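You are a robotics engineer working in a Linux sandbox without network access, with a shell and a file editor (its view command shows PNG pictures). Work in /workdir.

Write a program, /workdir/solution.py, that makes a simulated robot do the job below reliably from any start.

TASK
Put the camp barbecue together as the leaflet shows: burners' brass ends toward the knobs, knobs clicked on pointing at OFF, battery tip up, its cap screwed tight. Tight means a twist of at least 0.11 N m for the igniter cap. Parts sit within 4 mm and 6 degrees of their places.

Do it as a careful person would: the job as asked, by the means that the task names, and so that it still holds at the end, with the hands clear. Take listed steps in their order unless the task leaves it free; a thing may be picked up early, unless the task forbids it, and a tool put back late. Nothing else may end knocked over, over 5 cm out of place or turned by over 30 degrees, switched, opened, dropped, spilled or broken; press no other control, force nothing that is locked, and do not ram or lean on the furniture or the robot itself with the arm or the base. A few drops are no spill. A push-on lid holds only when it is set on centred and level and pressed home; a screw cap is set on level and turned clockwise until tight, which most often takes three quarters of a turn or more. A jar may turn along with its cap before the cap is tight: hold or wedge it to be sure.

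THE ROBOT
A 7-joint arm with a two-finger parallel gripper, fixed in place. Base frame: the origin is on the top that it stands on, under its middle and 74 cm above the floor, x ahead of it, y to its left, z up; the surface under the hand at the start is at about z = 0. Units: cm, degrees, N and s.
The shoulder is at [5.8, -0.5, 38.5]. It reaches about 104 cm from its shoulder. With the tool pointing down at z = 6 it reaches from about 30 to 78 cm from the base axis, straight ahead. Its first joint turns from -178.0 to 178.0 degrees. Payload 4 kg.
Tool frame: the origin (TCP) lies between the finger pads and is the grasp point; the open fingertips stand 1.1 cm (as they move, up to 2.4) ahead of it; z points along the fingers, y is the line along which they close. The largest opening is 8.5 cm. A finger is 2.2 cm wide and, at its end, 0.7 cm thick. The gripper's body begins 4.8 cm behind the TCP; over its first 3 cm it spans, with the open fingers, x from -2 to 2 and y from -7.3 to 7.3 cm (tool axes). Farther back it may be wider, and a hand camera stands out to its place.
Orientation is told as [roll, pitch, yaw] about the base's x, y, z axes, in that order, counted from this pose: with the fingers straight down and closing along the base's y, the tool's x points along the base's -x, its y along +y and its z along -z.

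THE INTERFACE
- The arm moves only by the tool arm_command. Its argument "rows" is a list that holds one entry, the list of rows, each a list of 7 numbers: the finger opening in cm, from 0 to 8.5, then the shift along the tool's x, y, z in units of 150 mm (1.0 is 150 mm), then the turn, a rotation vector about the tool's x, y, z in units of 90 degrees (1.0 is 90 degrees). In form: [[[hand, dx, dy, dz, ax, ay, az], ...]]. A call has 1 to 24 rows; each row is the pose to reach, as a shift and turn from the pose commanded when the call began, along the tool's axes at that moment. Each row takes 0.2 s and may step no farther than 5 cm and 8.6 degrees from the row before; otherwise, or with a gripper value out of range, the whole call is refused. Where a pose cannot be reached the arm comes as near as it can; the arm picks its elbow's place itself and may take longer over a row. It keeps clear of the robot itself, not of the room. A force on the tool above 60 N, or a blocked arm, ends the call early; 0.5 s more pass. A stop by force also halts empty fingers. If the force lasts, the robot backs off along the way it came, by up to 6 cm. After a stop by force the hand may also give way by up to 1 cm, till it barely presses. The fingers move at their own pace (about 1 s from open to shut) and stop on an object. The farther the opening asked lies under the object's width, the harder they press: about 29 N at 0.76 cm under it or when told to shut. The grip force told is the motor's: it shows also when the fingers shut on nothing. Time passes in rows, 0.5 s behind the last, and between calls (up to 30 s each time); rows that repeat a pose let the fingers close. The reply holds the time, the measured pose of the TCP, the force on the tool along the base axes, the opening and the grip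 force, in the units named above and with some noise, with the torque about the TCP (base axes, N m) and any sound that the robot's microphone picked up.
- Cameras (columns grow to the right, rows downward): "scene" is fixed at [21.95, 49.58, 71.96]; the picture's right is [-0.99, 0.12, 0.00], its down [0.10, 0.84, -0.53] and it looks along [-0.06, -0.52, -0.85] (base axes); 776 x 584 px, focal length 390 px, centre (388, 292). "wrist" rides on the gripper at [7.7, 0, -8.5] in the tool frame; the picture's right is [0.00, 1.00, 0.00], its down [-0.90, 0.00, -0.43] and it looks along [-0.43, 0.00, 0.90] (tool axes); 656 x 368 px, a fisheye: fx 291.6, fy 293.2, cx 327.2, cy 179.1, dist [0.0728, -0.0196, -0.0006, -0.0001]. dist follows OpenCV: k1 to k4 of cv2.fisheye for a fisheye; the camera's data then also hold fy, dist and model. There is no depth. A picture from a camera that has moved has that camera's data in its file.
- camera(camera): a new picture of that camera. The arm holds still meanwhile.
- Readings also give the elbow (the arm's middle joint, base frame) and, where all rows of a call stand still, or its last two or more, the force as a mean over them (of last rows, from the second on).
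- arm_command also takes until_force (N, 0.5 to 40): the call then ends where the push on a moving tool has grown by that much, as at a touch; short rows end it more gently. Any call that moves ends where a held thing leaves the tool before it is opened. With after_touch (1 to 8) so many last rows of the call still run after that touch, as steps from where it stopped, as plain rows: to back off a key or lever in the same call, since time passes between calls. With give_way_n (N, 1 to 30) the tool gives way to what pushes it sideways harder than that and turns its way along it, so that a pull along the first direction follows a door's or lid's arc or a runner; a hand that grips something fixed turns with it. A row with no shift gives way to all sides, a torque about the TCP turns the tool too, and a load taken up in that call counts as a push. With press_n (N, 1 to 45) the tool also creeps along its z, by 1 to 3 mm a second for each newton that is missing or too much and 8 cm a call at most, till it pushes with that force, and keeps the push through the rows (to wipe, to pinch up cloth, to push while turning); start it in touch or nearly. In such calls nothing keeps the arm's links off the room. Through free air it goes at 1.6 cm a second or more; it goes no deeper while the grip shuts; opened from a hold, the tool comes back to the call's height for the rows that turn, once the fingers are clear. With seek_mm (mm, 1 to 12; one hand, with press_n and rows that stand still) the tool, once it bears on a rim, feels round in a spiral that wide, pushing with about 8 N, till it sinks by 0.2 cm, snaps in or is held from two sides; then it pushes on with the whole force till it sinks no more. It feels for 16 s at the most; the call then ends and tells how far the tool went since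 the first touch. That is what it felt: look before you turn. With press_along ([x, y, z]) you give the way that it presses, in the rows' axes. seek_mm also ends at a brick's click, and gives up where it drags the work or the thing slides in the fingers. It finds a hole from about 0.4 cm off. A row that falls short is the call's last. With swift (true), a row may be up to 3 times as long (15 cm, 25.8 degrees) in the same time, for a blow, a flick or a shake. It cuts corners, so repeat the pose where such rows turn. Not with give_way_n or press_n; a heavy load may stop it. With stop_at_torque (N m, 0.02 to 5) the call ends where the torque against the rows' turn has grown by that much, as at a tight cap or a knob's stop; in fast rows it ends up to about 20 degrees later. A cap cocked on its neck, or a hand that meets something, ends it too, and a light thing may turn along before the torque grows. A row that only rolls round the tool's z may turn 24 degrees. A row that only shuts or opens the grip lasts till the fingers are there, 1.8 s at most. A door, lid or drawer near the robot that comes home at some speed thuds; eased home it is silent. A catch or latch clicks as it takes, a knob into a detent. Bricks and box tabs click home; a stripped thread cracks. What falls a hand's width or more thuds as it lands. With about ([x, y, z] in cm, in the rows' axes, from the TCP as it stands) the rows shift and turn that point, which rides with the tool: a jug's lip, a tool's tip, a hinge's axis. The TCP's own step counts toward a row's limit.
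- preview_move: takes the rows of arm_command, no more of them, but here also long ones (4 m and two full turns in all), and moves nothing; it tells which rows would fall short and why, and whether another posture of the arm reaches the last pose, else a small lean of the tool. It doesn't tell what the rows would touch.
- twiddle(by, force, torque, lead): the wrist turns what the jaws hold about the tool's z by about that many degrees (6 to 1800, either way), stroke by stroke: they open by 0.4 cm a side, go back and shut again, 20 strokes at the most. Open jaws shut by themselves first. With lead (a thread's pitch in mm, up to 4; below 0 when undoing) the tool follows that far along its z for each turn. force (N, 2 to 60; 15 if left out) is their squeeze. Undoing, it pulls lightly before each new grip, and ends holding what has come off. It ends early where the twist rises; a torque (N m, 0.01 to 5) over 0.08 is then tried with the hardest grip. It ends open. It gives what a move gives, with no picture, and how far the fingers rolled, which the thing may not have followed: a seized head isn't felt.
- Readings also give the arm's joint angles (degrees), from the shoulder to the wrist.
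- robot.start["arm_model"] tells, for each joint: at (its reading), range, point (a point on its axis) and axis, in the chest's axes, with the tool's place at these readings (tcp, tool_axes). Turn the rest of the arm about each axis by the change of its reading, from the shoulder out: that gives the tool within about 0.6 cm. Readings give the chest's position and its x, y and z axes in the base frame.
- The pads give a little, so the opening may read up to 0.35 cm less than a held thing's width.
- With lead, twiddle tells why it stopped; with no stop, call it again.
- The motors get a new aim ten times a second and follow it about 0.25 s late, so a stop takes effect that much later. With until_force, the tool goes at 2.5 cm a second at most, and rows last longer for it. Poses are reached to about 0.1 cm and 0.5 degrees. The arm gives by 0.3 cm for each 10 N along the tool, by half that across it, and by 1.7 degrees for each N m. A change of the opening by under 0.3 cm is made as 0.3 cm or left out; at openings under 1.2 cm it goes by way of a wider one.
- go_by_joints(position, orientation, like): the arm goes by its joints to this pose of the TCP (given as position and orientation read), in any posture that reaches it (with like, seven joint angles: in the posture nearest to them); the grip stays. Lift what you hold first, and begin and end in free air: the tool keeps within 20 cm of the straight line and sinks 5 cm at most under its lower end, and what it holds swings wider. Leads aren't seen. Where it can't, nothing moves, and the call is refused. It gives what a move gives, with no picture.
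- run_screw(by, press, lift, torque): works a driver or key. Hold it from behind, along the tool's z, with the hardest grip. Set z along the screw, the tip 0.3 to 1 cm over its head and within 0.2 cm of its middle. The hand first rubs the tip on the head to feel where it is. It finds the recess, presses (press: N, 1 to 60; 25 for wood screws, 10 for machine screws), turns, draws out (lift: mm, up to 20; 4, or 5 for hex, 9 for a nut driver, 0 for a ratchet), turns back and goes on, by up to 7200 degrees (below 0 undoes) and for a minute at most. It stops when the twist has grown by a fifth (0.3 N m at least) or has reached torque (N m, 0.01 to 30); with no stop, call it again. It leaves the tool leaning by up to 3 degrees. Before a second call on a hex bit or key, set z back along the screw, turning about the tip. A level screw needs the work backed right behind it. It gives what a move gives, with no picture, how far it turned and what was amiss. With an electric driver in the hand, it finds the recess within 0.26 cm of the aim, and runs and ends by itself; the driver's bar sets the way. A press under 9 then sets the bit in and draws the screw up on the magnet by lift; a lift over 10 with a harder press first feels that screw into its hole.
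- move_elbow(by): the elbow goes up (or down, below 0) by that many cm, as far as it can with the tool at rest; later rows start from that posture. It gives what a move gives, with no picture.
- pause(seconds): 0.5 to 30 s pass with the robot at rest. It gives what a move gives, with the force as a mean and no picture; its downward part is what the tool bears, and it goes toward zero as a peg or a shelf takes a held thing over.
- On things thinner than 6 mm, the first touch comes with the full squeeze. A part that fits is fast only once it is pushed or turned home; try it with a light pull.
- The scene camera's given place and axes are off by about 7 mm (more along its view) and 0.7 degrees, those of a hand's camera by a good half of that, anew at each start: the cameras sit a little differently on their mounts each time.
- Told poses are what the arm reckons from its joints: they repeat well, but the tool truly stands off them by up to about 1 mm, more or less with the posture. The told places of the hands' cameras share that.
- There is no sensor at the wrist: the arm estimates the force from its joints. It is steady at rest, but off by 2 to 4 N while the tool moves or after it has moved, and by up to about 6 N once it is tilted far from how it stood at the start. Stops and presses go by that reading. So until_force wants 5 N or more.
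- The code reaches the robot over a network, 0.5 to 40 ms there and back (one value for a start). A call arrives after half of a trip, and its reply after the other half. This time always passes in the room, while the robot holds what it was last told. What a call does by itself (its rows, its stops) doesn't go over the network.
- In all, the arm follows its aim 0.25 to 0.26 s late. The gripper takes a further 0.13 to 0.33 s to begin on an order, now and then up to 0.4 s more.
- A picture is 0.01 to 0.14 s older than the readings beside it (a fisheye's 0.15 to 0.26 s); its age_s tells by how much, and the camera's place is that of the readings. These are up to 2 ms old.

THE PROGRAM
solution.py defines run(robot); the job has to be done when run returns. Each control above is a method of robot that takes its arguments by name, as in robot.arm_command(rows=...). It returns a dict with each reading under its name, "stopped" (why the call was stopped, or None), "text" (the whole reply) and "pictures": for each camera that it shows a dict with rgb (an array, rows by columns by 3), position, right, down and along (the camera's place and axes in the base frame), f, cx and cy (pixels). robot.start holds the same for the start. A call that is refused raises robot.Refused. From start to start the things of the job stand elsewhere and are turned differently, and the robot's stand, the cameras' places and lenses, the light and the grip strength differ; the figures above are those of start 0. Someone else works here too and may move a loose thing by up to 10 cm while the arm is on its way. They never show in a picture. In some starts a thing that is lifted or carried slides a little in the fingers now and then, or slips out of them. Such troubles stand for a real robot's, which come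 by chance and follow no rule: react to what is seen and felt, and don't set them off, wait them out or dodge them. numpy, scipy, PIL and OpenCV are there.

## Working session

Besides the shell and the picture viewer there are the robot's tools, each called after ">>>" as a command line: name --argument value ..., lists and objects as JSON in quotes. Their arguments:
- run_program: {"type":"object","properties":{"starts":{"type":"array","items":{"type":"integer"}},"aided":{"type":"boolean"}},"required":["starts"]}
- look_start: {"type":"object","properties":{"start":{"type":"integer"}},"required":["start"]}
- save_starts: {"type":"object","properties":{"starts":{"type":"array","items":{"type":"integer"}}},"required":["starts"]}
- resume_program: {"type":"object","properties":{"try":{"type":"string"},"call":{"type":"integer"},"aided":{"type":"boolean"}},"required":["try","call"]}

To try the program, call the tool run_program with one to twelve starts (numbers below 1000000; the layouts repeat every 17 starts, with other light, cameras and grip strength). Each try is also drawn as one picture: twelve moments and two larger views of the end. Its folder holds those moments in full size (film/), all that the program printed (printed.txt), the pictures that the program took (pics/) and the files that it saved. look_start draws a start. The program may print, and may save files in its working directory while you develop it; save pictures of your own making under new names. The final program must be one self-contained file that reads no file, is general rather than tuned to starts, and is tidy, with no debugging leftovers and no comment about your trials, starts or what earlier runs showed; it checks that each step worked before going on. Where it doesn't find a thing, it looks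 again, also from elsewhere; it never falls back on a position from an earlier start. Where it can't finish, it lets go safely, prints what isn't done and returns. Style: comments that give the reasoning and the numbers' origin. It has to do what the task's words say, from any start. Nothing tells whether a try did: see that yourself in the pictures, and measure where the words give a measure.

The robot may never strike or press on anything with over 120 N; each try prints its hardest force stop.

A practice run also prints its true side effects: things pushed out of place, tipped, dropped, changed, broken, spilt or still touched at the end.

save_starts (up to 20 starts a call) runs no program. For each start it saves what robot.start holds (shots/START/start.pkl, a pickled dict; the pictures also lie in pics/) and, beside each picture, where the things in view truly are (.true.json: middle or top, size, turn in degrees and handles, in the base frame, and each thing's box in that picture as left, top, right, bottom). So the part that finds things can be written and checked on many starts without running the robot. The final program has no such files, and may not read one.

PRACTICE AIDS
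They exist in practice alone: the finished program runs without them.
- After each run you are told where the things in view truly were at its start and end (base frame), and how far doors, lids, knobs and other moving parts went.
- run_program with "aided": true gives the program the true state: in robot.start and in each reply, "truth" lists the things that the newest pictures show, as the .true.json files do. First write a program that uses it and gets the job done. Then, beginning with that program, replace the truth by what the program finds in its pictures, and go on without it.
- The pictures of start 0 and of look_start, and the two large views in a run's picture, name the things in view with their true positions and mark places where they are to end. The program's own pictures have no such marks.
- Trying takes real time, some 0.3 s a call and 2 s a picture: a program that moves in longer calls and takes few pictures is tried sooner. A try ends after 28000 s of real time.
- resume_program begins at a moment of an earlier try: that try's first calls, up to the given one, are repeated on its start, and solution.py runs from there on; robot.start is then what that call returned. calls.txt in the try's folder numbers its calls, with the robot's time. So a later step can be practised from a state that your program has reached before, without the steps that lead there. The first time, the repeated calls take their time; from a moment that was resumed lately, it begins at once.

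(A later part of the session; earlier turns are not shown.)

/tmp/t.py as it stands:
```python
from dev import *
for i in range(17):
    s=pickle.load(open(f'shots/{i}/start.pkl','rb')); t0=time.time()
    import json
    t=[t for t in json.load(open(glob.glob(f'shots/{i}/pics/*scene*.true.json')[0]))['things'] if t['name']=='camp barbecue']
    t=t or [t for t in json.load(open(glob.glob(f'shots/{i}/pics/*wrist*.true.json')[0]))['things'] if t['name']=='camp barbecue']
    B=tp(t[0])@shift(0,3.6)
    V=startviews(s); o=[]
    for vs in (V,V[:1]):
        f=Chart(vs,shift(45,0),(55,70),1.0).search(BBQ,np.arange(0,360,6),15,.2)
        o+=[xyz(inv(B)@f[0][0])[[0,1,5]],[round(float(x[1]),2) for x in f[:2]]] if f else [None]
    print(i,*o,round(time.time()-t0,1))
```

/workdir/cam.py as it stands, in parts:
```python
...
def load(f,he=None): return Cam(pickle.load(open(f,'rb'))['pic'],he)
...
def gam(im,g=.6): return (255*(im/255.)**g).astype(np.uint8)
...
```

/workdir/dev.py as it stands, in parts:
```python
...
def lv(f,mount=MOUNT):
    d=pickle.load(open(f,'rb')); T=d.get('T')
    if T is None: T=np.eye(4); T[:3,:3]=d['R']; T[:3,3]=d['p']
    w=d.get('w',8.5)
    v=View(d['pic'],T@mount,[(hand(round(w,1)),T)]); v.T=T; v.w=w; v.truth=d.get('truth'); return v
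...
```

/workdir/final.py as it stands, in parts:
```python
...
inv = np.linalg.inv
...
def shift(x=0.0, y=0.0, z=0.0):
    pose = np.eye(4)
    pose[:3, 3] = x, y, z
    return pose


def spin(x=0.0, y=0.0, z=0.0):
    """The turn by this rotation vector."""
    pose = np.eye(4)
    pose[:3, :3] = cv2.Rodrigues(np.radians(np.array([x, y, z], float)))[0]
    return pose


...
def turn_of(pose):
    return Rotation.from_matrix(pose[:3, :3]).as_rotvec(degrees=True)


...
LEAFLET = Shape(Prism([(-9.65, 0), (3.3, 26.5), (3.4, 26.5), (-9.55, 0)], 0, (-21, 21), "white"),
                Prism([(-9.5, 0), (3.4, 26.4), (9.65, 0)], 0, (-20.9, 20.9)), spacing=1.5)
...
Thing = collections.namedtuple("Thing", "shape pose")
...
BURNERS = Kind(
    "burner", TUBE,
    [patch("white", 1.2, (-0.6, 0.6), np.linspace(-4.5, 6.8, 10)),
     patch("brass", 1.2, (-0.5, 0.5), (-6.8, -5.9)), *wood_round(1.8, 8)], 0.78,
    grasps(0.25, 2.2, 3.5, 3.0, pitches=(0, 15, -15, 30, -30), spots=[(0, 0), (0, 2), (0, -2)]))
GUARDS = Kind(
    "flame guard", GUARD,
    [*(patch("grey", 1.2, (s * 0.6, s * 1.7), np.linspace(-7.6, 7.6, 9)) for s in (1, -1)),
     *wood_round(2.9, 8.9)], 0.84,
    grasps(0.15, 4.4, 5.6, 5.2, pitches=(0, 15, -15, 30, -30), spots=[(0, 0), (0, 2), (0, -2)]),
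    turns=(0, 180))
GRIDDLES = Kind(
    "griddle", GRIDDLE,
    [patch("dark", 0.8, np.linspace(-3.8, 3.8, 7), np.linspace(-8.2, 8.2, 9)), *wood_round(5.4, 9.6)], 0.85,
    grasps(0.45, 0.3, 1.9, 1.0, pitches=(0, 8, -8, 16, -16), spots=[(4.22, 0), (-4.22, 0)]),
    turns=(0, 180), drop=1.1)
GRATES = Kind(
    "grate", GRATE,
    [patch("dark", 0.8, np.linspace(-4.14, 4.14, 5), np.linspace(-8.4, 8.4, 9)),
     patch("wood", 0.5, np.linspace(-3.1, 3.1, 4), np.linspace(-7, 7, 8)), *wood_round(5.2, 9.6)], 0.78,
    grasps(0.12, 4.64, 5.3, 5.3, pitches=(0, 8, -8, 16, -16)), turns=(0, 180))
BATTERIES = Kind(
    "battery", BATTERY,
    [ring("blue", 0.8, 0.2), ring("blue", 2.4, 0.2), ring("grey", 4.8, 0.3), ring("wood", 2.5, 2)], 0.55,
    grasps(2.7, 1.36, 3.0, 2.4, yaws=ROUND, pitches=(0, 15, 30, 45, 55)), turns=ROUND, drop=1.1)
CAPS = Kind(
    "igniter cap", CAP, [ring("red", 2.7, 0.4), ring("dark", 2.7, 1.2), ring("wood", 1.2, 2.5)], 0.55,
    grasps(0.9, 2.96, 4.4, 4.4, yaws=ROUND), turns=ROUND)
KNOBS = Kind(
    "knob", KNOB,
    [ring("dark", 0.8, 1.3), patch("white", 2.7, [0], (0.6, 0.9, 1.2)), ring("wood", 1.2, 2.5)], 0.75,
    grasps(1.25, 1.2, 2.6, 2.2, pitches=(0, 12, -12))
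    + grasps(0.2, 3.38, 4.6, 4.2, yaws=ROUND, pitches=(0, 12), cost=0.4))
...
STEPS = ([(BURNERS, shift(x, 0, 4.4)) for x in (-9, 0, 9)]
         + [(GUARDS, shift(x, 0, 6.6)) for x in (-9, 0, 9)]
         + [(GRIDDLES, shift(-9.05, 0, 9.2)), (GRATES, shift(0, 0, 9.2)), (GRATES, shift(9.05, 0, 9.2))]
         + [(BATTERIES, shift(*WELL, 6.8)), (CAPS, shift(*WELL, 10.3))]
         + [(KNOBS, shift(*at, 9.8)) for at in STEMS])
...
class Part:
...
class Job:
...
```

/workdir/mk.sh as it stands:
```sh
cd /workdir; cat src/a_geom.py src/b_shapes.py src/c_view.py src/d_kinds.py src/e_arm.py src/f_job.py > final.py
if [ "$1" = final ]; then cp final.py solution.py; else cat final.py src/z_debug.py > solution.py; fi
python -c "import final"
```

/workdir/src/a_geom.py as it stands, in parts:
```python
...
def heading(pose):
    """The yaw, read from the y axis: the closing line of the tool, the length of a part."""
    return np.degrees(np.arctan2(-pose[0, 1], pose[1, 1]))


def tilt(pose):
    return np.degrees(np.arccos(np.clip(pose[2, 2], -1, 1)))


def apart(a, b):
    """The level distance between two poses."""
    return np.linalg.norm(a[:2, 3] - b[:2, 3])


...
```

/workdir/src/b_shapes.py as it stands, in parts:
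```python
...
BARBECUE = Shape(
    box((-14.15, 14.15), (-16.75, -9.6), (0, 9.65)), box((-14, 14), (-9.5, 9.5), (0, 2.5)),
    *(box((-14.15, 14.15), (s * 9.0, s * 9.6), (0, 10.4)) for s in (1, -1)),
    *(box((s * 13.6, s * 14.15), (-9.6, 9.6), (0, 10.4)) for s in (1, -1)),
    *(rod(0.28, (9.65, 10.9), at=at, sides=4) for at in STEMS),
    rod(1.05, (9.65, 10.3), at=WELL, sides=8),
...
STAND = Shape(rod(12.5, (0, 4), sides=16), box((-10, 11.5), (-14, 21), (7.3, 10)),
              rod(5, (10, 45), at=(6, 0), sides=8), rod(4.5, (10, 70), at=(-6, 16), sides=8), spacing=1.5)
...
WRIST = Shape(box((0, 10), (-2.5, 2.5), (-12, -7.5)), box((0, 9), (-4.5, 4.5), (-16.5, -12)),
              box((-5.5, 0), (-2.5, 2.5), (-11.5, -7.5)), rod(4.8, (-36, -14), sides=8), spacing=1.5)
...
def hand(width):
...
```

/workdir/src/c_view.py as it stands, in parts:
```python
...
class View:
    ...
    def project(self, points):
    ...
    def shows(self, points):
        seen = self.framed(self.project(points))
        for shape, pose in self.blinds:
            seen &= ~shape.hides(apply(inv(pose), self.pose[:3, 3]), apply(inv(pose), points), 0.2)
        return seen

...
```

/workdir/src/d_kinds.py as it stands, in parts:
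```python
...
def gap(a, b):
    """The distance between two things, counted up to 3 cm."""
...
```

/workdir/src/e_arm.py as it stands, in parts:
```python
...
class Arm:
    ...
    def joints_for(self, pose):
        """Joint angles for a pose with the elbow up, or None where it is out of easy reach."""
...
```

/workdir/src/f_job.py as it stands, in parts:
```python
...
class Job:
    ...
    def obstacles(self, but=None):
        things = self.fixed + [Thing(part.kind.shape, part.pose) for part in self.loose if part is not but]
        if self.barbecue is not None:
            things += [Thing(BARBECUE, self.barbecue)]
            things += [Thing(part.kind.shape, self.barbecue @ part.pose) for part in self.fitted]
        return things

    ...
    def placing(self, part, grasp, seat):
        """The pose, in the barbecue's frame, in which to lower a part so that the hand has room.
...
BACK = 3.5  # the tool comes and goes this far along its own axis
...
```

```bash
cd /workdir && cat src/f_job.py
```

```text
# ----------------------------------------------------------------------------------------------
# The job.
# ----------------------------------------------------------------------------------------------

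@dataclasses.dataclass(eq=False)
class Part:
    kind: Kind
    pose: np.ndarray


class Job:
    def __init__(self, robot):
        self.robot, self.arm = robot, Arm(robot)
        self.mount = MOUNT
        self.barbecue = None  # its pose
        self.fixed = [Thing(STAND, SAME)]
        self.loose = []  # parts on the table
        self.fitted = []  # parts in their seats, with poses in the barbecue's frame
        self.held = None  # the part in the hand, with its pose in the tool frame
        self.vacated = []  # poses that parts were taken from

    # Keeping clear.

    def obstacles(self, but=None):
        things = self.fixed + [Thing(part.kind.shape, part.pose) for part in self.loose if part is not but]
        if self.barbecue is not None:
            things += [Thing(BARBECUE, self.barbecue)]
            things += [Thing(part.kind.shape, self.barbecue @ part.pose) for part in self.fitted]
        return things

    def room(self, tool, width, held=None, but=None):
        """How near the hand, and what it holds, comes to anything else."""
        moving = [Thing(hand(round(width, 1)), tool), Thing(WRIST, tool)]
        if held:
            moving.append(Thing(held.kind.shape, tool @ held.pose))
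        return min(gap(one, other) for other in self.obstacles(but) for one in moving
                   if apart(tool, other.pose) < other.shape.radius + 35)

    def travel(self, goal, lowest=0.0):
        """Up, across and down again, no higher than it takes to pass everything by 1.5 cm."""
        arm = self.arm
        way = [arm.aim, *arm.sweep(goal), goal]
        slope = np.linspace(arm.aim[2, 3], goal[2, 3], len(way))
        for height in np.arange(max(lowest, slope.min()), 40, 1.5):
            path = [at_height(pose, max(height, z)) for pose, z in zip(way, slope)]
            if all(self.room(pose, arm.width, self.held) > 1.5 for pose in path):
                arm.follow(path + [goal])
                return
        raise Setback("there is no free way")

    # Looking.

    def look(self, *blinds):
        """A picture of the hand camera, taken once the arm has come to rest."""
        arm = self.arm
        arm.rest()
        picture = self.robot.camera(camera="wrist")["pictures"]["wrist"]
        return View(picture, arm.pose @ self.mount, [Thing(hand(round(arm.width, 1)), arm.pose), *blinds])

    def look_from(self, x, y, z, yaw, lowest=0.0):
        """Looks down from a place in the barbecue's frame, leaning the tool where reach asks it."""
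        pose = self.barbecue @ shift(x, y, z) @ spin(z=yaw) @ DOWN
        for lean in (0, 10, -10, 20, -20, 30, 40):
            tool = self.arm.leaned(pose, lean)
            if self.arm.joints_for(tool) is not None and self.room(tool, WIDEST) > 2:
                self.travel(tool, lowest)
                self.arm.raise_elbow()
                return [self.look()]
        return []

    def spot_barbecue(self):
        """Finds the barbecue to a few centimetres, which is enough to aim the hand camera."""
        picture = self.robot.camera(camera="scene")["pictures"]["scene"]
        pose = np.eye(4)
        pose[:3] = np.transpose([picture[key] for key in ("right", "down", "along", "position")])
        views = [View(picture, pose)]
        for bearing in (0, 40, -40, None):
            chart = Chart(views, shift(45, 0), (55, 70), 1.0)
            for pose, _ in chart.search(BARBECUE_PROBES, np.arange(0, 360, 6), 15, 0.55):
                return pose
            if bearing is not None:
                self.travel(spin(z=bearing) @ shift(45, 0, 36) @ spin(z=180) @ DOWN, OVERHEAD)
                views = [self.look()]
        raise Setback("the barbecue is not to be seen")

    def measure_barbecue(self):
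        """Views from four sides give both the barbecue's pose and how the camera sits on the hand."""
        self.barbecue, views = self.spot_barbecue(), []
        for place in ((0, -3, 30, -90), (-4, -4, 30, 0), (5, -4, 24, 180), (0, -8, 20, 90)):
            views += self.look_from(*place, lowest=0 if views else OVERHEAD)
            found = Chart(views, self.barbecue, (26, 26), 0.5).search(
                BARBECUE_PROBES, np.arange(-16, 17, 2), 15, 0.5)
            if not found:
                raise Setback("the barbecue is not where the first picture showed it")
            self.barbecue = found[0][0]

        def place(numbers, view):
            return view.pose @ inv(view.pose @ nudge(numbers[3:])) @ slid(self.barbecue, numbers)

        numbers, share = fit(TOP, views, place, [2, 2, 3, 1, 1, 1, 2, 2, 2], (16, 12, 8, 5, 3, 2, 2))
        if share < 0.25:
            raise Setback("the barbecue's edges cannot be made out")
        self.barbecue, self.mount = slid(self.barbecue, numbers), self.mount @ nudge(numbers[3:])

    def recognise(self, kind, chart):
        """The parts of this kind on a chart, each with its score, measured in the nearest views."""
        span = 360 / len(kind.turns)
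        yaws = [0] if kind.turns is ROUND else np.arange(0, span, 30 / kind.shape.radius)
        for pose, score in chart.search(kind.probes, yaws, 2.5, kind.least):
            points = apply(pose, kind.shape.points[::5])
            views = sorted(chart.views, key=lambda view: apart(view.pose, pose) - 100 * view.shows(points).mean())
            numbers, share = fit(kind.shape, views[:2], lambda numbers, _: slid(pose, numbers),
                                 [0.5, 0.5, 0.01 if kind.turns is ROUND else 8], (6, 4, 3, 2))
            if share > 0.25:
                yield score + share / 4, Part(kind, slid(pose, numbers))

    def survey(self, offset=0):
        """Looks along the table and notes all that lies on it."""
        self.arm.grip(WIDEST)
        views = []
        for x, y in ((26, -2), (52, -20), (26, -20), (0, -20), (-24, -20), (-42, -20)):
            views += self.look_from(x + offset, y + offset, 30, 90)
        for view in views:
            view.blinds.append(Thing(BARBECUE, self.barbecue))
        chart = Chart(views, self.barbecue @ shift(3, -6), (80, 38), 0.33)
        for pose, _ in chart.search(LEAFLET_PROBES, np.arange(-40, 41, 2), 50, 0.68)[:1]:
            self.fixed[1:] = [Thing(LEAFLET, pose)]
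        self.loose = []
        missing = collections.Counter(kind for kind, _ in STEPS[len(self.fitted):])
        found = [find for kind in missing for find in self.recognise(kind, chart)]
        for _, part in sorted(found, key=lambda find: -find[0]):
            # Of two finds that overlap, the weaker one is a misreading of the stronger.
            core = apply(part.pose, 0.8 * part.kind.shape.points)
            if missing[part.kind] and all(
                    other.shape.distance(apply(inv(other.pose), core)).min() > 0 for other in self.obstacles()):
                missing[part.kind] -= 1
                self.loose.append(part)

    def inspect(self, part, tool):
        """Measures a part from above the pose that it will be taken in."""
        self.arm.grip(WIDEST)
        for back in (12, 16, 20, 9):
            for vantage in (tool @ shift(z=-back), shift(z=back) @ tool @ shift(z=-BACK)):
                if self.arm.joints_for(vantage) is not None and self.room(vantage, WIDEST) > 1.6:
                    self.travel(vantage)
                    self.arm.raise_elbow()
                    size = part.kind.shape.radius + 3
                    chart = Chart([self.look()], part.pose, (size, size), 0.2)
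                    for _, seen in self.recognise(part.kind, chart):
                        if apart(seen.pose, part.pose) < 1.5:
                            part.pose = seen.pose
                            return
                    raise Setback(f"the {part.kind.name} is no longer where it lay")
        raise Setback(f"the {part.kind.name} cannot be looked at")

    def measure_held(self, view):
        """The pads centre a part and square it up; between them it can shift and pitch."""
        tool, held = self.arm.pose, self.held
        # A small part is half hidden by the fingers: there the picture only tells how far it sank.
        spread = [0.5, 0.05, 0.5, 1, 3, 0.5] if held.kind.shape.radius > 5 else [0.03, 0.01, 0.3, 0.01, 0.5, 0.01]
        numbers, share = fit(held.kind.shape, [view], lambda numbers, _: tool @ nudge(numbers) @ held.pose,
                             spread, (14, 8, 5, 3, 2))
        held.pose = nudge(numbers) @ held.pose
        return share

    def track_barbecue(self, view):
        """Seen in one picture with the held part, the arm's own error drops out."""
        view.blinds.append(Thing(self.held.kind.shape, self.arm.pose @ self.held.pose))
        numbers, share = fit(TOP, [view], lambda numbers, _: slid(self.barbecue, numbers),
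                             [0.1, 0.1, 0.1], (8, 5, 3, 2))
        if share < 0.1:
            raise Setback("the barbecue has moved")
        return slid(self.barbecue, numbers)

    # Planning.

    def placing(self, part, grasp, seat):
        """The pose, in the barbecue's frame, in which to lower a part so that the hand has room.

        Beside a wall the part is rolled a little away from it and settles when it is let go."""
        def awkwardness(turn):
            if part.kind.turns is ROUND:  # the camera to the front, where it sees most
                return abs(wrap(heading(spin(z=turn) @ grasp.pose) - 90))
            return abs(wrap(heading(self.barbecue) + turn - heading(part.pose)))

        for roll, turn in itertools.product((0, 3, 6, 9, 12), sorted(part.kind.turns, key=awkwardness)):
            place = seat @ spin(y=-np.sign(seat[0, 3]) * roll) @ spin(z=turn)
            tool = shift(z=part.kind.drop) @ self.barbecue @ place @ grasp.pose
            if (all(self.room(shift(z=z) @ tool, grasp.release) > 0.2 for z in (0, 2, 4))
                    and self.arm.joints_for(tool) is not None):
                return place
        return None

    def plan(self, parts, seat):
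        """Which part to take, how to hold it and how to set it down: roomy first, then upright."""
        best, plan = -np.inf, None
        for part in parts:
            for grasp in sorted(part.kind.grasps, key=lambda grasp: grasp.cost):
                if ROOMY - grasp.cost <= best:
                    break
                tool = part.pose @ grasp.pose
                lifted = [shift(z=z) @ tool @ shift(z=-BACK) for z in (0, 4, 8)]
                if any(self.arm.joints_for(pose) is None for pose in (tool, lifted[-1])):
                    continue
                held = Part(part.kind, inv(grasp.pose))
                room = min(ROOMY, self.room(tool, grasp.opening, but=part),
                           *(self.room(pose, grasp.opening, held, but=part) for pose in lifted))
                if room > 0.1 and room - grasp.cost > best:
                    place = self.placing(part, grasp, seat)
                    if place is not None:
                        best, plan = room - grasp.cost, (part, grasp, place)
        return plan

    # Handling.

    def drag(self, part):
        """Pulls a part that is too far off for a grasp to a place that another was taken from."""
        arm = self.arm
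        outward = arm.outward(part.pose)
        start = shift(*part.pose[:3, 3] - 2.5 * outward) @ spin(z=np.degrees(np.arctan2(-outward[1], -outward[0])))
        near = [pose for pose in self.vacated if apart(pose, part.pose) < 45]
        if not near:
            raise Setback(f"the {part.kind.name} cannot be taken where it lies")
        goal = min(near, key=lambda pose: apart(pose, SAME))

        def fingers_at(spot, z):
            """The nearly shut fingers' lower edge at a spot, leaning no more than reach asks."""
            for lean in range(10, 56, 5):
                tool = at_height(spot, z) @ spin(y=lean) @ DOWN @ shift(1.1, 0, -fingertip(1.3))
                if arm.joints_for(shift(*outward) @ tool) is not None:
                    return tool
            raise Setback(f"the {part.kind.name} is out of reach")

        self.inspect(part, fingers_at(start, 3))
        arm.grip(1.3)
        self.travel(fingers_at(start, 4))
        if arm.follow([fingers_at(start, 0.35)], step=0.25, until_force=6):
            arm.rest()
        # 0.4 cm past the touch the arm's give makes about 12 N; the fingers stay off the table.
        z = max(apply(arm.pose, (-1.1, 0, fingertip(1.3)))[2] - 0.4, 0.35)
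        pull = (goal[:3, 3] - start[:3, 3]) * [1, 1, 0]
        path = [fingers_at(shift(*pull * share) @ start, z) for share in np.linspace(0, 1, 16)]
        path = list(itertools.takewhile(lambda tool: self.room(tool, 1.3, but=part) > 1.5, path))
        arm.follow(path, step=1)
        arm.follow([arm.aim @ shift(z=-BACK)], step=1)

    def holds(self, grasp):
        return abs(self.arm.width - grasp.width) < 0.17 + 0.05 * grasp.width

    def take(self, part, grasp):
        arm, tool = self.arm, part.pose @ grasp.pose
        arm.grip(grasp.opening)
        self.loose.remove(part)
        over = tool @ shift(z=-BACK)
        if self.room(over, grasp.opening) > 1.5 or apart(arm.aim, over) > 3:
            self.travel(over)
        arm.settle(over)
        if self.descend(tool, 0) > 0.3:
            raise Setback(f"the fingers met something on their way to the {part.kind.name}")
        arm.grip(0)
        if not self.holds(grasp):
            raise Setback(f"the fingers did not close on the {part.kind.name}")
        self.held = Part(part.kind, inv(grasp.pose))
        self.vacated.append(part.pose)
        arm.follow([over], step=1)
        self.measure_held(self.look())

    def descend(self, tool, beyond, slack=0.3):
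        """Feels its way to a pose, or `beyond` cm under it. Tells how far above it the tool stopped."""
        arm = self.arm
        for _ in range(3):  # the force reading is rough, so an early stop is tried again
            near = arm.aim[2, 3] < tool[2, 3] + 2
            if near or not arm.follow([shift(z=1.5) @ tool if beyond else tool], step=0.5, until_force=7):
                arm.follow([shift(z=-beyond) @ tool], step=0.2, until_force=6)
            if arm.pose[2, 3] < tool[2, 3] + slack:
                break
        return arm.pose[2, 3] - tool[2, 3]

    def press(self, force, **options):
        arm = self.arm
        arm.follow([arm.aim], hold=5, press_n=force, press_along=(-arm.aim[2, :3]).tolist(), **options)

    def lower(self, grasp, place):
        """Brings the held part to its seat, where the fingers still hold it."""
        arm, held = self.arm, self.held
        self.travel(at_height(self.barbecue @ place, 13) @ inv(held.pose))
        arm.raise_elbow()
        view = self.look()
        if not self.holds(grasp):
            raise Setback(f"the {held.kind.name} slipped out")
        self.measure_held(view)
        seat = self.track_barbecue(view) @ place
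        tool, slack = seat @ inv(held.pose), 0.6 + held.kind.drop
        arm.settle(at_height(seat, 11.5) @ inv(held.pose))
        if self.descend(tool, 0.8, slack) > slack:
            self.press(10, seek_mm=4)
            if self.descend(at_height(arm.aim, tool[2, 3]), 0.8, slack) > slack:
                raise Setback(f"the {held.kind.name} does not go into its seat")

    def click_on(self):
        """The knob's spring takes at 15 to 20 N."""
        for force in (22, 30):
            if "snap" not in self.arm.sounds:
                self.press(force)
        if "snap" not in self.arm.sounds:
            raise Setback("the knob did not click")

    def screw_tight(self):
        """The thread has a 2 mm lead and about three turns; 0.2 N m is well over what is asked."""
        arm = self.arm
        self.held = None
        for _ in range(4):
            stopped = arm.note(self.robot.twiddle(by=540, force=20, torque=0.2, lead=2))
            arm.aim, arm.opening = arm.pose, arm.width
            if stopped and "rose to the torque" in stopped:
                return
        raise Setback("the cap does not come tight")

    def let_go(self, opening):
        arm = self.arm
        arm.grip(opening)
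        self.held = None
        arm.follow([arm.aim @ shift(z=-BACK)], step=1)

    def check_seat(self, kind, seat):
        arm = self.arm
        arm.follow([at_height(arm.aim, 21)])
        arm.grip(WIDEST)
        pose = self.barbecue @ seat
        return fit(kind.shape, [self.look(Thing(BARBECUE, self.barbecue))], lambda numbers, _: pose @ nudge(numbers),
                   [0.5, 0.5, 0.3, 2, 2, 3], (8, 5, 3, 2))

    def install(self, kind, seat):
        parts = sorted((part for part in self.loose if part.kind is kind),
                       key=lambda part: apart(part.pose, self.barbecue))
        if not parts:
            raise Setback(f"no {kind.name} is to be seen")
        plan = self.plan(parts, seat)
        if plan:
            part, grasp, _ = plan
            self.inspect(part, part.pose @ grasp.pose)
            plan = self.plan([part], seat)
        if not plan:
            self.drag(parts[0])
            self.survey()
            return
        part, grasp, place = plan
        self.take(part, grasp)
        self.arm.sounds = ""
        self.lower(grasp, place)
        if kind is KNOBS:
            self.click_on()
        if kind is CAPS:
            self.screw_tight()
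        self.let_go(grasp.release)
        self.check_seat(kind, seat)
        self.fitted.append(Part(kind, seat))

    def withdraw(self):
        """Puts a held part back where it came from and takes the hand up, clear of everything."""
        arm = self.arm
        if self.held and arm.width > 0.12:
            arm.follow([shift(z=BACK) @ arm.aim], step=1)
            tool = self.vacated.pop() @ inv(self.held.pose)
            self.travel(tool @ shift(z=-BACK))
            self.descend(tool, 0.5)
        self.let_go(min(max(arm.width + 0.8, 1.3), WIDEST))
        arm.follow([at_height(arm.aim, max(arm.aim[2, 3], 22))])


OVERHEAD = 31  # a height at which the fingers pass over the leaflet, the tallest thing on the table
BACK = 3.5  # the tool comes and goes this far along its own axis
ROOMY = 0.8  # more room than this makes a grasp no safer


def slid(pose, numbers):
    return pose @ shift(*numbers[:2]) @ spin(z=numbers[2])


def run(robot):
    job = Job(robot)
    setbacks, astray = 0, True
    while len(job.fitted) < len(STEPS) and setbacks < 8:
        try:
            if astray:
                if setbacks:
                    job.withdraw()
                job.measure_barbecue()
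                job.survey()
                astray = False
            job.install(*STEPS[len(job.fitted)])
        except (Setback, robot.Refused) as setback:
            print(f"Trying again: {setback}")
            setbacks, astray = setbacks + 1, True
    job.withdraw()
    if len(job.fitted) < len(STEPS):
        print("Not done: " + ", ".join(kind.name for kind, _ in STEPS[len(job.fitted):]))
```

```bash
cd /workdir && python - <<'E'
import re
s=open('src/f_job.py').read()
s=s.replace("""        return min(gap(one, other) for other in self.obstacles(but) for one in moving
                   if apart(tool, other.pose) < other.shape.radius + 35)""","""        return min((gap(one, other) for other in self.obstacles(but) for one in moving
                    if apart(tool, other.pose) < other.shape.radius + 35), default=3.0)""")
open('src/f_job.py','w').write(s)
E
sh mk.sh && time python t.py; ls shots/2/pics; python - <<'E'
import json,glob
for i in range(17):
    T=list({(t['name'],tuple(t['centre'])):t for f in glob.glob(f'/workdir/shots/{i}/pics/*.true.json') for t in json.load(open(f))['things']}.values())
    print(i,len(T),[(t['name'][:12],[round(x,1) for x in t['centre'][:2]],round(t['yaw'])) for t in T if 'batt' in t['name'] or 'barb' in t['name'] or 'grate' in t['name']])
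E
```

```text
0 burr6 bur(0.7) burr6 fla fla fla gri grap8 GRA- BAT- ign kno kno kno 1
1 burr6 bur(0.8) burr6 fla fla fla grip8(0.7) GRA-- GRA- bat(0.8) ign kno kno kno(0.8) 1
2 burp15r9(0.8) BUR-- burr6 fla fla fla gri GRA-- GRA- BAT- ign kno kno knop12 2
3 burr6 bur burp15r9(0.2) fla fla fla gri GRA-- GRA- batp30 ign kno kno kno 1
4 burr6 bur burr6 fla fla fla gri grap8 GRA- bat ign kno knop12 knop12B 2
5 burr6 bur burr6 fla fla flar9 gri gra GRA- BAT- ign kno kno kno 1
6 burr6 bur burr6 fla fla fla gri grap8 GRA- batp15(0.8) ign kno kno knoB(0.4) 2
7 burr6 bur burr6 fla fla(0.7) fla gri GRA-- GRA- batp30 ign kno kno(0.7) knop12 1
8 burr6 bur burp15r9(0.6) fla fla fla gri grap16 GRA- batp15 ign kno kno knop12 1
9 burr6 bur(0.7) burr6 fla fla fla gri GRA-- GRA- batp15 ign kno kno knop12B 1
10 burr6 bur burr12 fla fla flar12 gri(0.7) gra GRA- batp30 ign kno kno kno 1
11 burr6 bur burp15r9 fla fla fla gri grap8 GRA- batp30 ign(0.7) kno kno knop12 1
12 burr6 bur burp15r9(0.5) fla fla flar6 gri(0.4) gra GRA- BAT- ign kno knop12 knop12B 2
13 burr6 bur burr12 fla fla FLA- gri gra GRA- BAT- ign kno kno knop12(0.7) 1
14 burr6 bur(0.7) burp15r9 fla fla flar9 gri gra GRA- BAT- ign kno kno knoB(0.4) 2
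15 burr6 bur burr6 fla fla fla gri gra GRA- BAT- ign kno knop12 knoB(0.4) 2
16 burr6 bur burp15r9(0.5) fla fla fla gri GRA-- GRA- batp15 ign kno kno knop12B 2
000_scene.json
000_scene.png
000_scene.true.json
000_wrist.json
000_wrist.png
000_wrist.true.json
0 16 [('camp barbecu', [46.3, -6.5], 136), ('grill grate', [74.5, -27.3], 129), ('grill grate', [85.2, -40.3], -105), ('igniter batt', [25.0, 12.4], 77), ('battery bloc', [30.1, 9.6], 135)]
1 16 [('camp barbecu', [49.2, -3.7], 132), ('grill grate', [84.2, -19.6], 138), ('grill grate', [95.5, -28.7], -40), ('igniter batt', [36.1, 11.3], -150)]
2 15 [('camp barbecu', [48.3, -4.5], 133), ('grill grate', [80.5, -25.7], 139), ('grill grate', [87.6, -44.3], -155), ('igniter batt', [26.5, 2.3], 112)]
3 16 [('camp barbecu', [47.1, 1.8], 135), ('grill grate', [78.6, -23.6], 134), ('grill grate', [94.8, -29.7], -19), ('igniter batt', [26.5, 10.5], 179)]
4 16 [('camp barbecu', [47.1, 1.8], 135), ('grill grate', [76.2, -20.8], -53), ('grill grate', [90.3, -36.3], -67), ('igniter batt', [24.5, 22.0], -56), ('battery bloc', [30.1, 16.6], 135)]
5 16 [('camp barbecu', [39.6, -6.0], 134), ('grill grate', [74.6, -23.5], 144), ('grill grate', [86.2, -40.9], -177), ('igniter batt', [14.1, 0.0], 59), ('battery bloc', [23.0, 9.6], 135)]
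6 16 [('camp barbecu', [45.6, 0.3], 133), ('grill grate', [77.2, -18.2], -50), ('grill grate', [93.8, -26.0], -125), ('igniter batt', [26.3, 11.6], 5)]
7 16 [('camp barbecu', [46.1, -6.7], 136), ('grill grate', [82.0, -24.6], 133), ('grill grate', [88.2, -37.5], 150), ('igniter batt', [24.4, 5.8], 155), ('battery bloc', [30.1, 9.6], 135)]
8 16 [('camp barbecu', [44.4, 5.8], 133), ('grill grate', [79.8, -14.1], 134), ('grill grate', [88.4, -27.6], 171), ('igniter batt', [21.5, 21.6], 34), ('battery bloc', [26.5, 20.2], 135)]
9 16 [('camp barbecu', [44.7, -0.7], 137), ('grill grate', [79.4, -22.3], -29), ('grill grate', [95.3, -30.9], -67), ('igniter batt', [22.6, 17.7], 105)]
10 16 [('camp barbecu', [37.6, -8.8], 133), ('grill grate', [71.3, -27.7], 151), ('grill grate', [85.9, -40.0], -159), ('igniter batt', [28.0, 12.5], 34)]
11 16 [('camp barbecu', [46.6, 0.3], 135), ('grill grate', [78.7, -16.7], 132), ('grill grate', [90.6, -32.5], 78), ('igniter batt', [26.3, 9.4], -104), ('battery bloc', [30.1, 16.6], 135)]
12 15 [('camp barbecu', [41.1, -4.9], 137), ('grill grate', [73.8, -22.1], 135), ('grill grate', [80.1, -39.6], 101), ('igniter batt', [18.4, -6.1], -68)]
13 16 [('camp barbecu', [37.7, -6.3], 134), ('grill grate', [74.1, -21.4], 144), ('grill grate', [87.7, -38.0], -96), ('igniter batt', [18.8, 13.2], 147)]
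14 16 [('camp barbecu', [38.9, -6.2], 135), ('grill grate', [69.5, -27.5], 141), ('grill grate', [90.0, -35.1], -155), ('igniter batt', [16.8, -8.1], -163), ('battery bloc', [23.0, 9.6], 135)]
15 15 [('camp barbecu', [46.4, 1.8], 136), ('grill grate', [75.6, -19.0], 135), ('grill grate', [89.9, -31.8], 3), ('igniter batt', [21.4, -1.6], -177)]
16 16 [('camp barbecu', [46.9, 1.6], 133), ('grill grate', [81.1, -16.5], 144), ('grill grate', [89.8, -32.1], 10), ('igniter batt', [23.5, 20.1], -76)]
real	0m25.319s
user	0m24.890s
sys	0m0.082s
```

```bash
cd /workdir && cat > tl.py <<'E'
from final import *
import pickle,glob,json,time,sys
np.set_printoptions(precision=2,suppress=True,linewidth=170)
K={'burner tube':BURNERS,'flame guard':GUARDS,'griddle plate':GRIDDLES,'grill grate':GRATES,'igniter battery':BATTERIES,'igniter cap':CAPS,'gas knob':KNOBS}
class R: pass
def truth(i): return list({(t['name'],tuple(t['centre'])):t for f in glob.glob(f'shots/{i}/pics/*.true.json') for t in json.load(open(f))['things']}.values())
tp=lambda t:shift(*t['centre'][:2])@spin(z=t['yaw'])
def job(i):
    r=R(); r.start=pickle.load(open(f'shots/{i}/start.pkl','rb')); j=Job(r)
    for t in truth(i):
        if t['name']=='camp barbecue': j.barbecue=tp(t)@shift(0,3.55)
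        if t['name']=='leaflet': j.fixed.append(Thing(LEAFLET,tp(t)))
        if t['name'] in K: j.loose.append(Part(K[t['name']],tp(t)))
    return j
def upto(j,n):
    for kind,seat in STEPS[:n]:
        ps=sorted((p for p in j.loose if p.kind is kind),key=lambda p:apart(p.pose,j.barbecue))
        if ps: j.loose.remove(ps[0])
        j.fitted.append(Part(kind,seat))
def xyz(P): return np.r_[P[:3,3],turn_of(P)]
E
python - <<'E'
import sys; sys.path.insert(0,'/workdir')
import os; os.chdir('/workdir')
from tl import *
for i in range(17):
    j=job(i); T=truth(i)
    print(i,[(t['name'][:11],xyz(inv(j.barbecue)@tp(t))[[0,1,5]].round(1),t['size']) for t in T if 'batt' in t['name']], xyz(inv(j.barbecue))[[0,1,5]].round(1))
E
python vp.py 1 2 1 shots/5/pics/000_scene.png shots/14/pics/000_scene.png; cat vp.py
```

```text
0 [('igniter bat', array([ 28.5,  -2.3, -59. ]), [1.4, 1.4, 5.0]), ('battery blo', array([22.8, -3.9, -1. ]), [4.4, 4.4, 2.2])] [  37.8   23.9 -136. ]
1 [('igniter bat', array([19.9, -3.9, 78. ]), [1.4, 1.4, 5.0])] [  35.7   30.5 -132. ]
2 [('igniter bat', array([ 19.8,   7.8, -21. ]), [1.4, 1.4, 5.0])] [  36.2   28.7 -133. ]
3 [('igniter bat', array([20.7,  4.9, 44. ]), [1.4, 1.4, 5.0])] [  32.   31. -135.]
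4 [('igniter bat', array([ 30.3,  -1.9, 169. ]), [1.4, 1.4, 5.0]), ('battery blo', array([22.5, -2. ,  0. ]), [4.4, 4.4, 2.2])] [  32.   31. -135.]
5 [('igniter bat', array([ 22. ,  10.6, -75. ]), [1.4, 1.4, 5.0]), ('battery blo', array([22.8, -2.4,  1. ]), [4.4, 4.4, 2.2])] [  31.8   20.8 -134. ]
6 [('igniter bat', array([  21.4,    2.9, -128. ]), [1.4, 1.4, 5.0])] [  30.9   30.  -133. ]
7 [('igniter bat', array([24.3,  2.5, 19. ]), [1.4, 1.4, 5.0]), ('battery blo', array([22.8, -4.2, -1. ]), [4.4, 4.4, 2.2])] [  37.8   23.7 -136. ]
8 [('igniter bat', array([ 27.2,   2.4, -99. ]), [1.4, 1.4, 5.0]), ('battery blo', array([22.7, -0.3,  2. ]), [4.4, 4.4, 2.2])] [  26.    32.9 -133. ]
9 [('igniter bat', array([ 28.7,  -1.9, -32. ]), [1.4, 1.4, 5.0])] [  33.2   26.4 -137. ]
10 [('igniter bat', array([ 22.1, -11.1, -99. ]), [1.4, 1.4, 5.0])] [  32.1   17.9 -133. ]
11 [('igniter bat', array([ 20.8,   4.4, 121. ]), [1.4, 1.4, 5.0]), ('battery blo', array([23.2, -3.4,  0. ]), [4.4, 4.4, 2.2])] [  32.7   29.6 -135. ]
12 [('igniter bat', array([ 15.8,  12.8, 155. ]), [1.4, 1.4, 5.0])] [  33.4   20.9 -137. ]
13 [('igniter bat', array([27.2, -3.5, 13. ]), [1.4, 1.4, 5.0])] [  30.7   19.2 -134. ]
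14 [('igniter bat', array([14.3, 13.4, 62. ]), [1.4, 1.4, 5.0]), ('battery blo', array([22.4, -3.5,  0. ]), [4.4, 4.4, 2.2])] [  31.9   19.6 -135. ]
15 [('igniter bat', array([15.6, 16.3, 47. ]), [1.4, 1.4, 5.0])] [  32.1   30.  -136. ]
16 [('igniter bat', array([ 29.5,   0.9, 151. ]), [1.4, 1.4, 5.0])] [  30.8   31.8 -133. ]
import sys,cv2,numpy as np,pickle
# vp.py scale cols gamma files...
scale,cols,g=float(sys.argv[1]),int(sys.argv[2]),float(sys.argv[3])
ims=[]
for f in sys.argv[4:]:
    im=pickle.load(open(f,'rb'))['pic']['rgb'][:,:,::-1] if f.endswith('pkl') else cv2.imread(f)
    im=(255*(im/255.)**g).astype(np.uint8)
    im=cv2.resize(im,None,fx=scale,fy=scale,interpolation=cv2.INTER_CUBIC if scale>1 else cv2.INTER_AREA)
    cv2.putText(im,f.split('/')[-1][:-4],(4,14),0,.5,(0,255,255),1); ims.append(im)
H=max(i.shape[0] for i in ims);W=max(i.shape[1] for i in ims)
ims=[cv2.copyMakeBorder(i,0,H-i.shape[0],0,W-i.shape[1],cv2.BORDER_CONSTANT) for i in ims]
while len(ims)%cols: ims.append(ims[0]*0)
cv2.imwrite('tmp/v.png',np.vstack([np.hstack(ims[k:k+cols]) for k in range(0,len(ims),cols)]))
```

View /workdir/tmp/v.png

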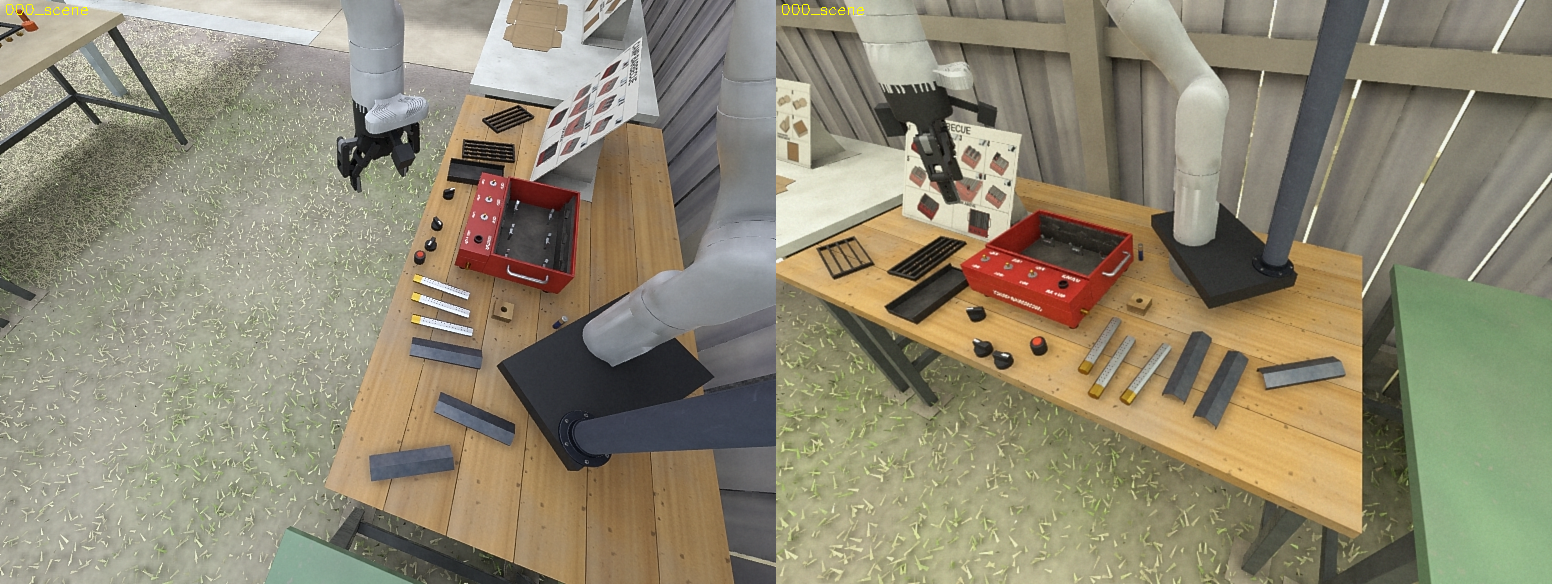

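```bash
cd /workdir && cat > t2.py <<'E'
from tl import *
names={id(STAND):'stand',id(BARBECUE):'bbq',id(LEAFLET):'leaf'}
def why(j,tool,w,held=None,but=None):
    mv=[('hand',Thing(hand(round(w,1)),tool)),('wrist',Thing(WRIST,tool))]
    if held: mv.append(('held',Thing(held.kind.shape,tool@held.pose)))
    return min((round(gap(m,o),1),n,names.get(id(o.shape),'part')) for o in j.obstacles(but) for n,m in mv)
if __name__=='__main__':
  for i in map(int,sys.argv[1:]):
    j=job(i); upto(j,9); p=[p for p in j.loose if p.kind is BATTERIES][0]; p.pose=shift(*p.pose[:3,3])
    print(i,p.pose[:2,3])
    for g in BATTERIES.grasps:
        tool=p.pose@g.pose
        lifted = [shift(z=z) @ tool @ shift(z=-BACK) for z in (0, 4, 8)]
        a=[j.arm.joints_for(x) is not None for x in (tool,lifted[-1])]
        if not a[0]: continue
        held=Part(p.kind,inv(g.pose))
        print('  yaw',round(heading(g.pose)),'p',round(180-tilt(g.pose)),a,why(j,tool,g.opening,but=p),min(why(j,x,g.opening,held,but=p) for x in lifted),j.placing(p,g,STEPS[9][1]) is not None)
E
python t2.py 0 5 14
```

```text
0 [25.  12.4]
  yaw 90 p 15 [True, True] (3.0, 'hand', 'bbq') (3.0, 'hand', 'bbq') True
  yaw 120 p 30 [True, True] (3.0, 'hand', 'bbq') (3.0, 'hand', 'bbq') True
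  yaw 150 p 55 [True, False] (np.float64(-0.5), 'wrist', 'stand') (np.float64(-1.3), 'wrist', 'stand') True
  yaw -90 p 55 [True, False] (np.float64(0.6), 'wrist', 'bbq') (np.float64(0.1), 'hand', 'bbq') True
  yaw -60 p 30 [True, True] (np.float64(1.7), 'wrist', 'bbq') (np.float64(2.4), 'wrist', 'bbq') True
  yaw -60 p 45 [True, False] (np.float64(-0.7), 'wrist', 'bbq') (np.float64(0.1), 'wrist', 'bbq') True
  yaw -30 p 15 [True, True] (3.0, 'hand', 'bbq') (3.0, 'hand', 'bbq') True
5 [14.1  0. ]
  yaw 90 p 55 [True, False] (np.float64(-1.3), 'hand', 'stand') (np.float64(-1.5), 'hand', 'stand') True
  yaw 120 p 55 [True, False] (np.float64(-1.5), 'hand', 'stand') (np.float64(-2.3), 'hand', 'stand') True
  yaw -90 p 55 [True, False] (np.float64(-1.3), 'hand', 'stand') (np.float64(-1.5), 'hand', 'stand') True
14 [16.8 -8.1]
  yaw 60 p 45 [True, False] (np.float64(-1.8), 'hand', 'part') (np.float64(-1.7), 'hand', 'part') True
  yaw 60 p 55 [True, False] (np.float64(-1.7), 'hand', 'bbq') (np.float64(-2.0), 'hand', 'part') True
  yaw -150 p 55 [True, False] (np.float64(-2.0), 'hand', 'stand') (np.float64(-1.6), 'wrist', 'stand') True
  yaw -120 p 45 [True, False] (np.float64(-1.4), 'hand', 'stand') (np.float64(-1.4), 'hand', 'stand') True
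```

```bash
cd /workdir && python - <<'E'
from tl import *
s=pickle.load(open('shots/5/start.pkl','rb'))
for k,v in s['arm_model'].items(): print(k,v)
print({k:v for k,v in s.items() if k not in('pictures','arm_model','text')})
for i in range(17):
    s=pickle.load(open(f'shots/{i}/start.pkl','rb')); print(i,s['position'],s['orientation'],s['joint angles'],s['chest position'],np.round(s['pictures']['scene']['position'],0))
E
ls runs | tail -12; ls runs/019_start5
```

```text
at [27.54, 34.04, -12.62, 79.78, 7.63, 67.02, 138.97]
range [[-175.0, 175.0], [-126.0, 126.0], [-175.0, 175.0], [2.0, 145.0], [-175.0, 175.0], [-117.0, 117.0], [-175.0, 175.0]]
point [[6.0, 0.0, -12.83], [6.25, -0.48, 0.0], [16.98, 4.4, 17.44], [27.04, 10.35, 34.95], [41.12, 23.45, 26.88], [48.46, 29.86, 22.75], [48.44, 29.88, 6.0]]
axis [[0.0, 0.0, 1.0], [-0.4624, 0.8867, 0.0], [-0.4963, -0.2588, -0.8287], [-0.6118, 0.7815, 0.1223], [-0.6942, -0.6046, 0.3906], [-0.6567, 0.7541, 0.0001], [0.0002, 0.0, 1.0]]
slides [False, False, False, False, False, False, False]
tcp [48.44, 29.88, -8.2]
tool_axes [[-1.0, -0.0004, 0.0002], [-0.0004, 1.0, 0.0], [-0.0002, 0.0, -1.0]]
{'stopped': None, 't': 0.0, 'position': [48.43, 29.9, 30.28], 'orientation': [0.0, 0.0, 0.0], 'wrist_force': [0.0, 0.0, 0.0], 'torque': [0.0, 0.0, 0.0], 'width': 8.53, 'grip_force': 0.1, 'joint angles': [27.5, 34.0, -12.6, 79.8, 7.6, 67.0, 139.0], 'elbow': [26.99, 10.4, 73.41], 'chest position': [-0.01, -0.0, 38.47], 'chest axes': [[1.0, 0.0002, 0.0], [-0.0002, 1.0, 0.0], [0.0, 0.0, 1.0]]}
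0 [49.75, 7.51, 38.06] [0.0, -0.1, 0.0] [-24.0, 28.4, -52.8, 85.7, 22.9, 77.1, 149.4] [0.01, -0.01, 38.48] [22. 50. 72.]
1 [49.86, -21.7, 31.25] [0.0, 0.0, 0.0] [-6.7, 30.8, 31.4, 86.6, -16.8, 67.4, -139.0] [0.02, -0.01, 38.47] [22. 64. 71.]
2 [53.05, -11.86, 34.14] [0.0, -0.1, 0.0] [17.2, 33.2, 52.6, 84.8, -26.8, 75.1, -142.3] [0.0, 0.01, 38.49] [22. 65. 71.]
3 [47.8, -25.94, 36.34] [0.0, -0.1, 0.0] [-15.4, 27.8, 26.8, 80.2, -12.6, 74.8, -137.2] [-0.01, 0.0, 38.48] [40. 50. 71.]
4 [44.58, 35.2, 36.54] [0.0, 0.0, 0.0] [37.7, 31.3, -8.0, 72.0, 4.3, 77.0, 134.5] [0.02, -0.0, 38.49] [40. 65. 71.]
5 [48.43, 29.9, 30.28] [0.0, 0.0, 0.0] [27.5, 34.0, -12.6, 79.8, 7.6, 67.0, 139.0] [-0.01, -0.0, 38.47] [ 5. 50. 72.]
6 [53.49, -9.61, 30.84] [0.0, 0.0, 0.1] [20.0, 35.4, 52.4, 88.5, -29.1, 70.6, -142.8] [-0.01, 0.02, 38.47] [22. 50. 71.]
7 [48.03, 25.45, 38.93] [0.0, 0.0, 0.0] [16.1, 28.1, -24.8, 75.4, 11.6, 79.0, 139.5] [-0.01, -0.01, 38.47] [ 5. 65. 71.]
8 [47.06, 23.65, 39.39] [0.0, 0.0, 0.0] [13.4, 25.7, -26.0, 78.4, 11.2, 78.4, 140.7] [0.01, 0.02, 38.48] [22. 65. 56.]
9 [46.44, -21.68, 35.41] [0.0, 0.0, 0.1] [-8.2, 24.2, 29.9, 88.1, -12.5, 71.0, -139.9] [-0.0, 0.01, 38.48] [ 5. 64. 71.]
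10 [47.37, -25.58, 29.1] [0.0, 0.0, 0.1] [-17.3, 30.7, 22.8, 89.1, -12.9, 62.8, -136.8] [-0.01, 0.02, 38.47] [ 5. 64. 71.]
11 [28.36, 34.47, 29.93] [0.0, 0.0, 0.0] [51.8, 20.7, -6.8, 102.2, 2.8, 57.2, 120.3] [-0.01, 0.0, 38.47] [40. 65. 71.]
12 [47.45, 26.46, 35.98] [0.0, 0.0, 0.0] [20.1, 28.6, -19.9, 79.2, 9.7, 73.9, 139.5] [0.0, -0.02, 38.49] [40. 64. 55.]
13 [42.25, -25.99, 30.45] [0.0, 0.0, 0.0] [-21.5, 24.7, 20.5, 95.8, -9.7, 61.3, -135.0] [-0.0, -0.02, 38.48] [ 5. 50. 71.]
14 [51.75, 2.06, 30.69] [0.0, -0.1, 0.0] [-35.2, 41.5, -65.8, 91.4, 39.3, 73.1, 142.8] [-0.0, 0.01, 38.49] [40. 64. 55.]
15 [53.41, -10.01, 38.2] [0.0, -0.1, 0.0] [17.6, 30.1, 49.6, 79.8, -22.8, 80.4, -148.1] [-0.01, 0.0, 38.47] [40. 64. 55.]
16 [52.97, -12.21, 38.13] [0.0, -0.1, -0.1] [9.4, 28.0, 39.2, 79.5, -17.7, 78.6, -150.1] [0.01, -0.01, 38.48] [40. 65. 72.]
014_start4
015_start4
016_start4
017_start4
018_start0
018_start5
019_start0
019_start12
019_start14
019_start3
019_start5
019_start8
calls.txt
film
film.png
pics
printed.txt
s0.pkl
s1.pkl
s2.pkl
s3.pkl
s4.pkl
s5.pkl
s6.pkl
s7.pkl
s8.pkl
s9.pkl
solution.py
start.pickle
```

```bash
cd /workdir && cat > t3.py <<'E'
from dev import *
cal=pickle.load(open('tmp/cal.pkl','rb')); print(cal.keys(), type(cal[5]), len(cal[5]))
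ims=[]
for st in (5,14):
    M=cal[st][1]
    for k in range(10):
        v=lv(f'runs/019_start{st}/s{k}.pkl',M)
        n=v.shows(STAND.points[STAND.points[:,2]<11]).mean()
        print(st,k,v.T[:3,3],round(n,2))
        if n>.45:
            im=cv2.resize(gam(v.picture['rgb'],.6),None,fx=1.2,fy=1.2)
            for p in v.project(STAND.points[v.shows(STAND.points)]): cv2.circle(im,(int(p[0]*1.2),int(p[1]*1.2)),1,(0,255,0),-1)
            ims.append(im)
ims=ims[:4]
while len(ims)%2: ims.append(ims[0]*0)
cv2.imwrite('tmp/v.png',np.vstack([np.hstack(ims[i:i+2]) for i in range(0,len(ims),2)]))
E
python t3.py; cat cam.py | head -30
```

```text
import numpy as np, cv2, pickle, glob
from scipy.spatial.transform import Rotation as Rot
from scipy.optimize import least_squares
np.set_printoptions(precision=3,suppress=True,linewidth=170)
def rz(a): return Rot.from_euler('z',a,degrees=True).as_matrix()
class Cam:
    def __init__(s,pic,he=None):
        s.pic=pic; s.rgb=pic['rgb']
        s.R0=Rot.from_matrix(np.c_[pic['right'],pic['down'],pic['along']]).as_matrix(); s.p0=np.array(pic['position'],float)
        s.fx=pic['f'];s.fy=pic.get('fy',pic['f']);s.c=np.array([pic['cx'],pic['cy']]);s.k=pic.get('dist') if pic.get('model')=='fisheye' else None
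        s.set(np.zeros(6) if he is None else he)
    def set(s,he):
        s.p=s.p0+s.R0@he[:3]; s.R=s.R0@cv2.Rodrigues(np.radians(he[3:6]))[0]; return s
    def proj(s,P):
        Q=(np.asarray(P,float)-s.p)@s.R
        if s.k is None: return Q[...,:2]/Q[...,2:]*[s.fx,s.fy]+s.c-.5
        r=np.hypot(Q[...,0],Q[...,1])+1e-9; t=np.arctan2(r,Q[...,2]); t2=t*t;k=s.k
        d=t*(1+t2*(k[0]+t2*(k[1]+t2*(k[2]+t2*k[3]))))/r
        return Q[...,:2]*d[...,None]*[s.fx,s.fy]+s.c
    def ray(s,uv):
        if s.k is None:
            m=(np.asarray(uv,float)-s.c+.5)/[s.fx,s.fy]; v=np.concatenate([m,np.ones_like(m[...,:1])],-1); v/=np.linalg.norm(v,axis=-1,keepdims=True); return v@s.R.T
        m=(np.asarray(uv,float)-s.c)/[s.fx,s.fy]; d=np.linalg.norm(m,axis=-1)+1e-9; t=d.copy();k=s.k
        for _ in range(10):
            t2=t*t; t=d/(1+t2*(k[0]+t2*(k[1]+t2*(k[2]+t2*k[3]))))
        return np.concatenate([m*(np.sin(t)/d)[...,None],np.cos(t)[...,None]],-1)@s.R.T
    def hit(s,uv,z):
        v=s.ray(uv); return s.p+v*((z-s.p[2])/v[...,2])[...,None]
    def rect(s,o,ex,ey,xr,yr,res):
        xs=np.arange(xr[0],xr[1],res);ys=np.arange(yr[1],yr[0],-res)Traceback (most recent call last):
  File "/workdir/t3.py", line 2, in <module>
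    cal=pickle.load(open('tmp/cal.pkl','rb')); print(cal.keys(), type(cal[5]), len(cal[5]))
                                                                      ~~~^^^
KeyError: 5
```

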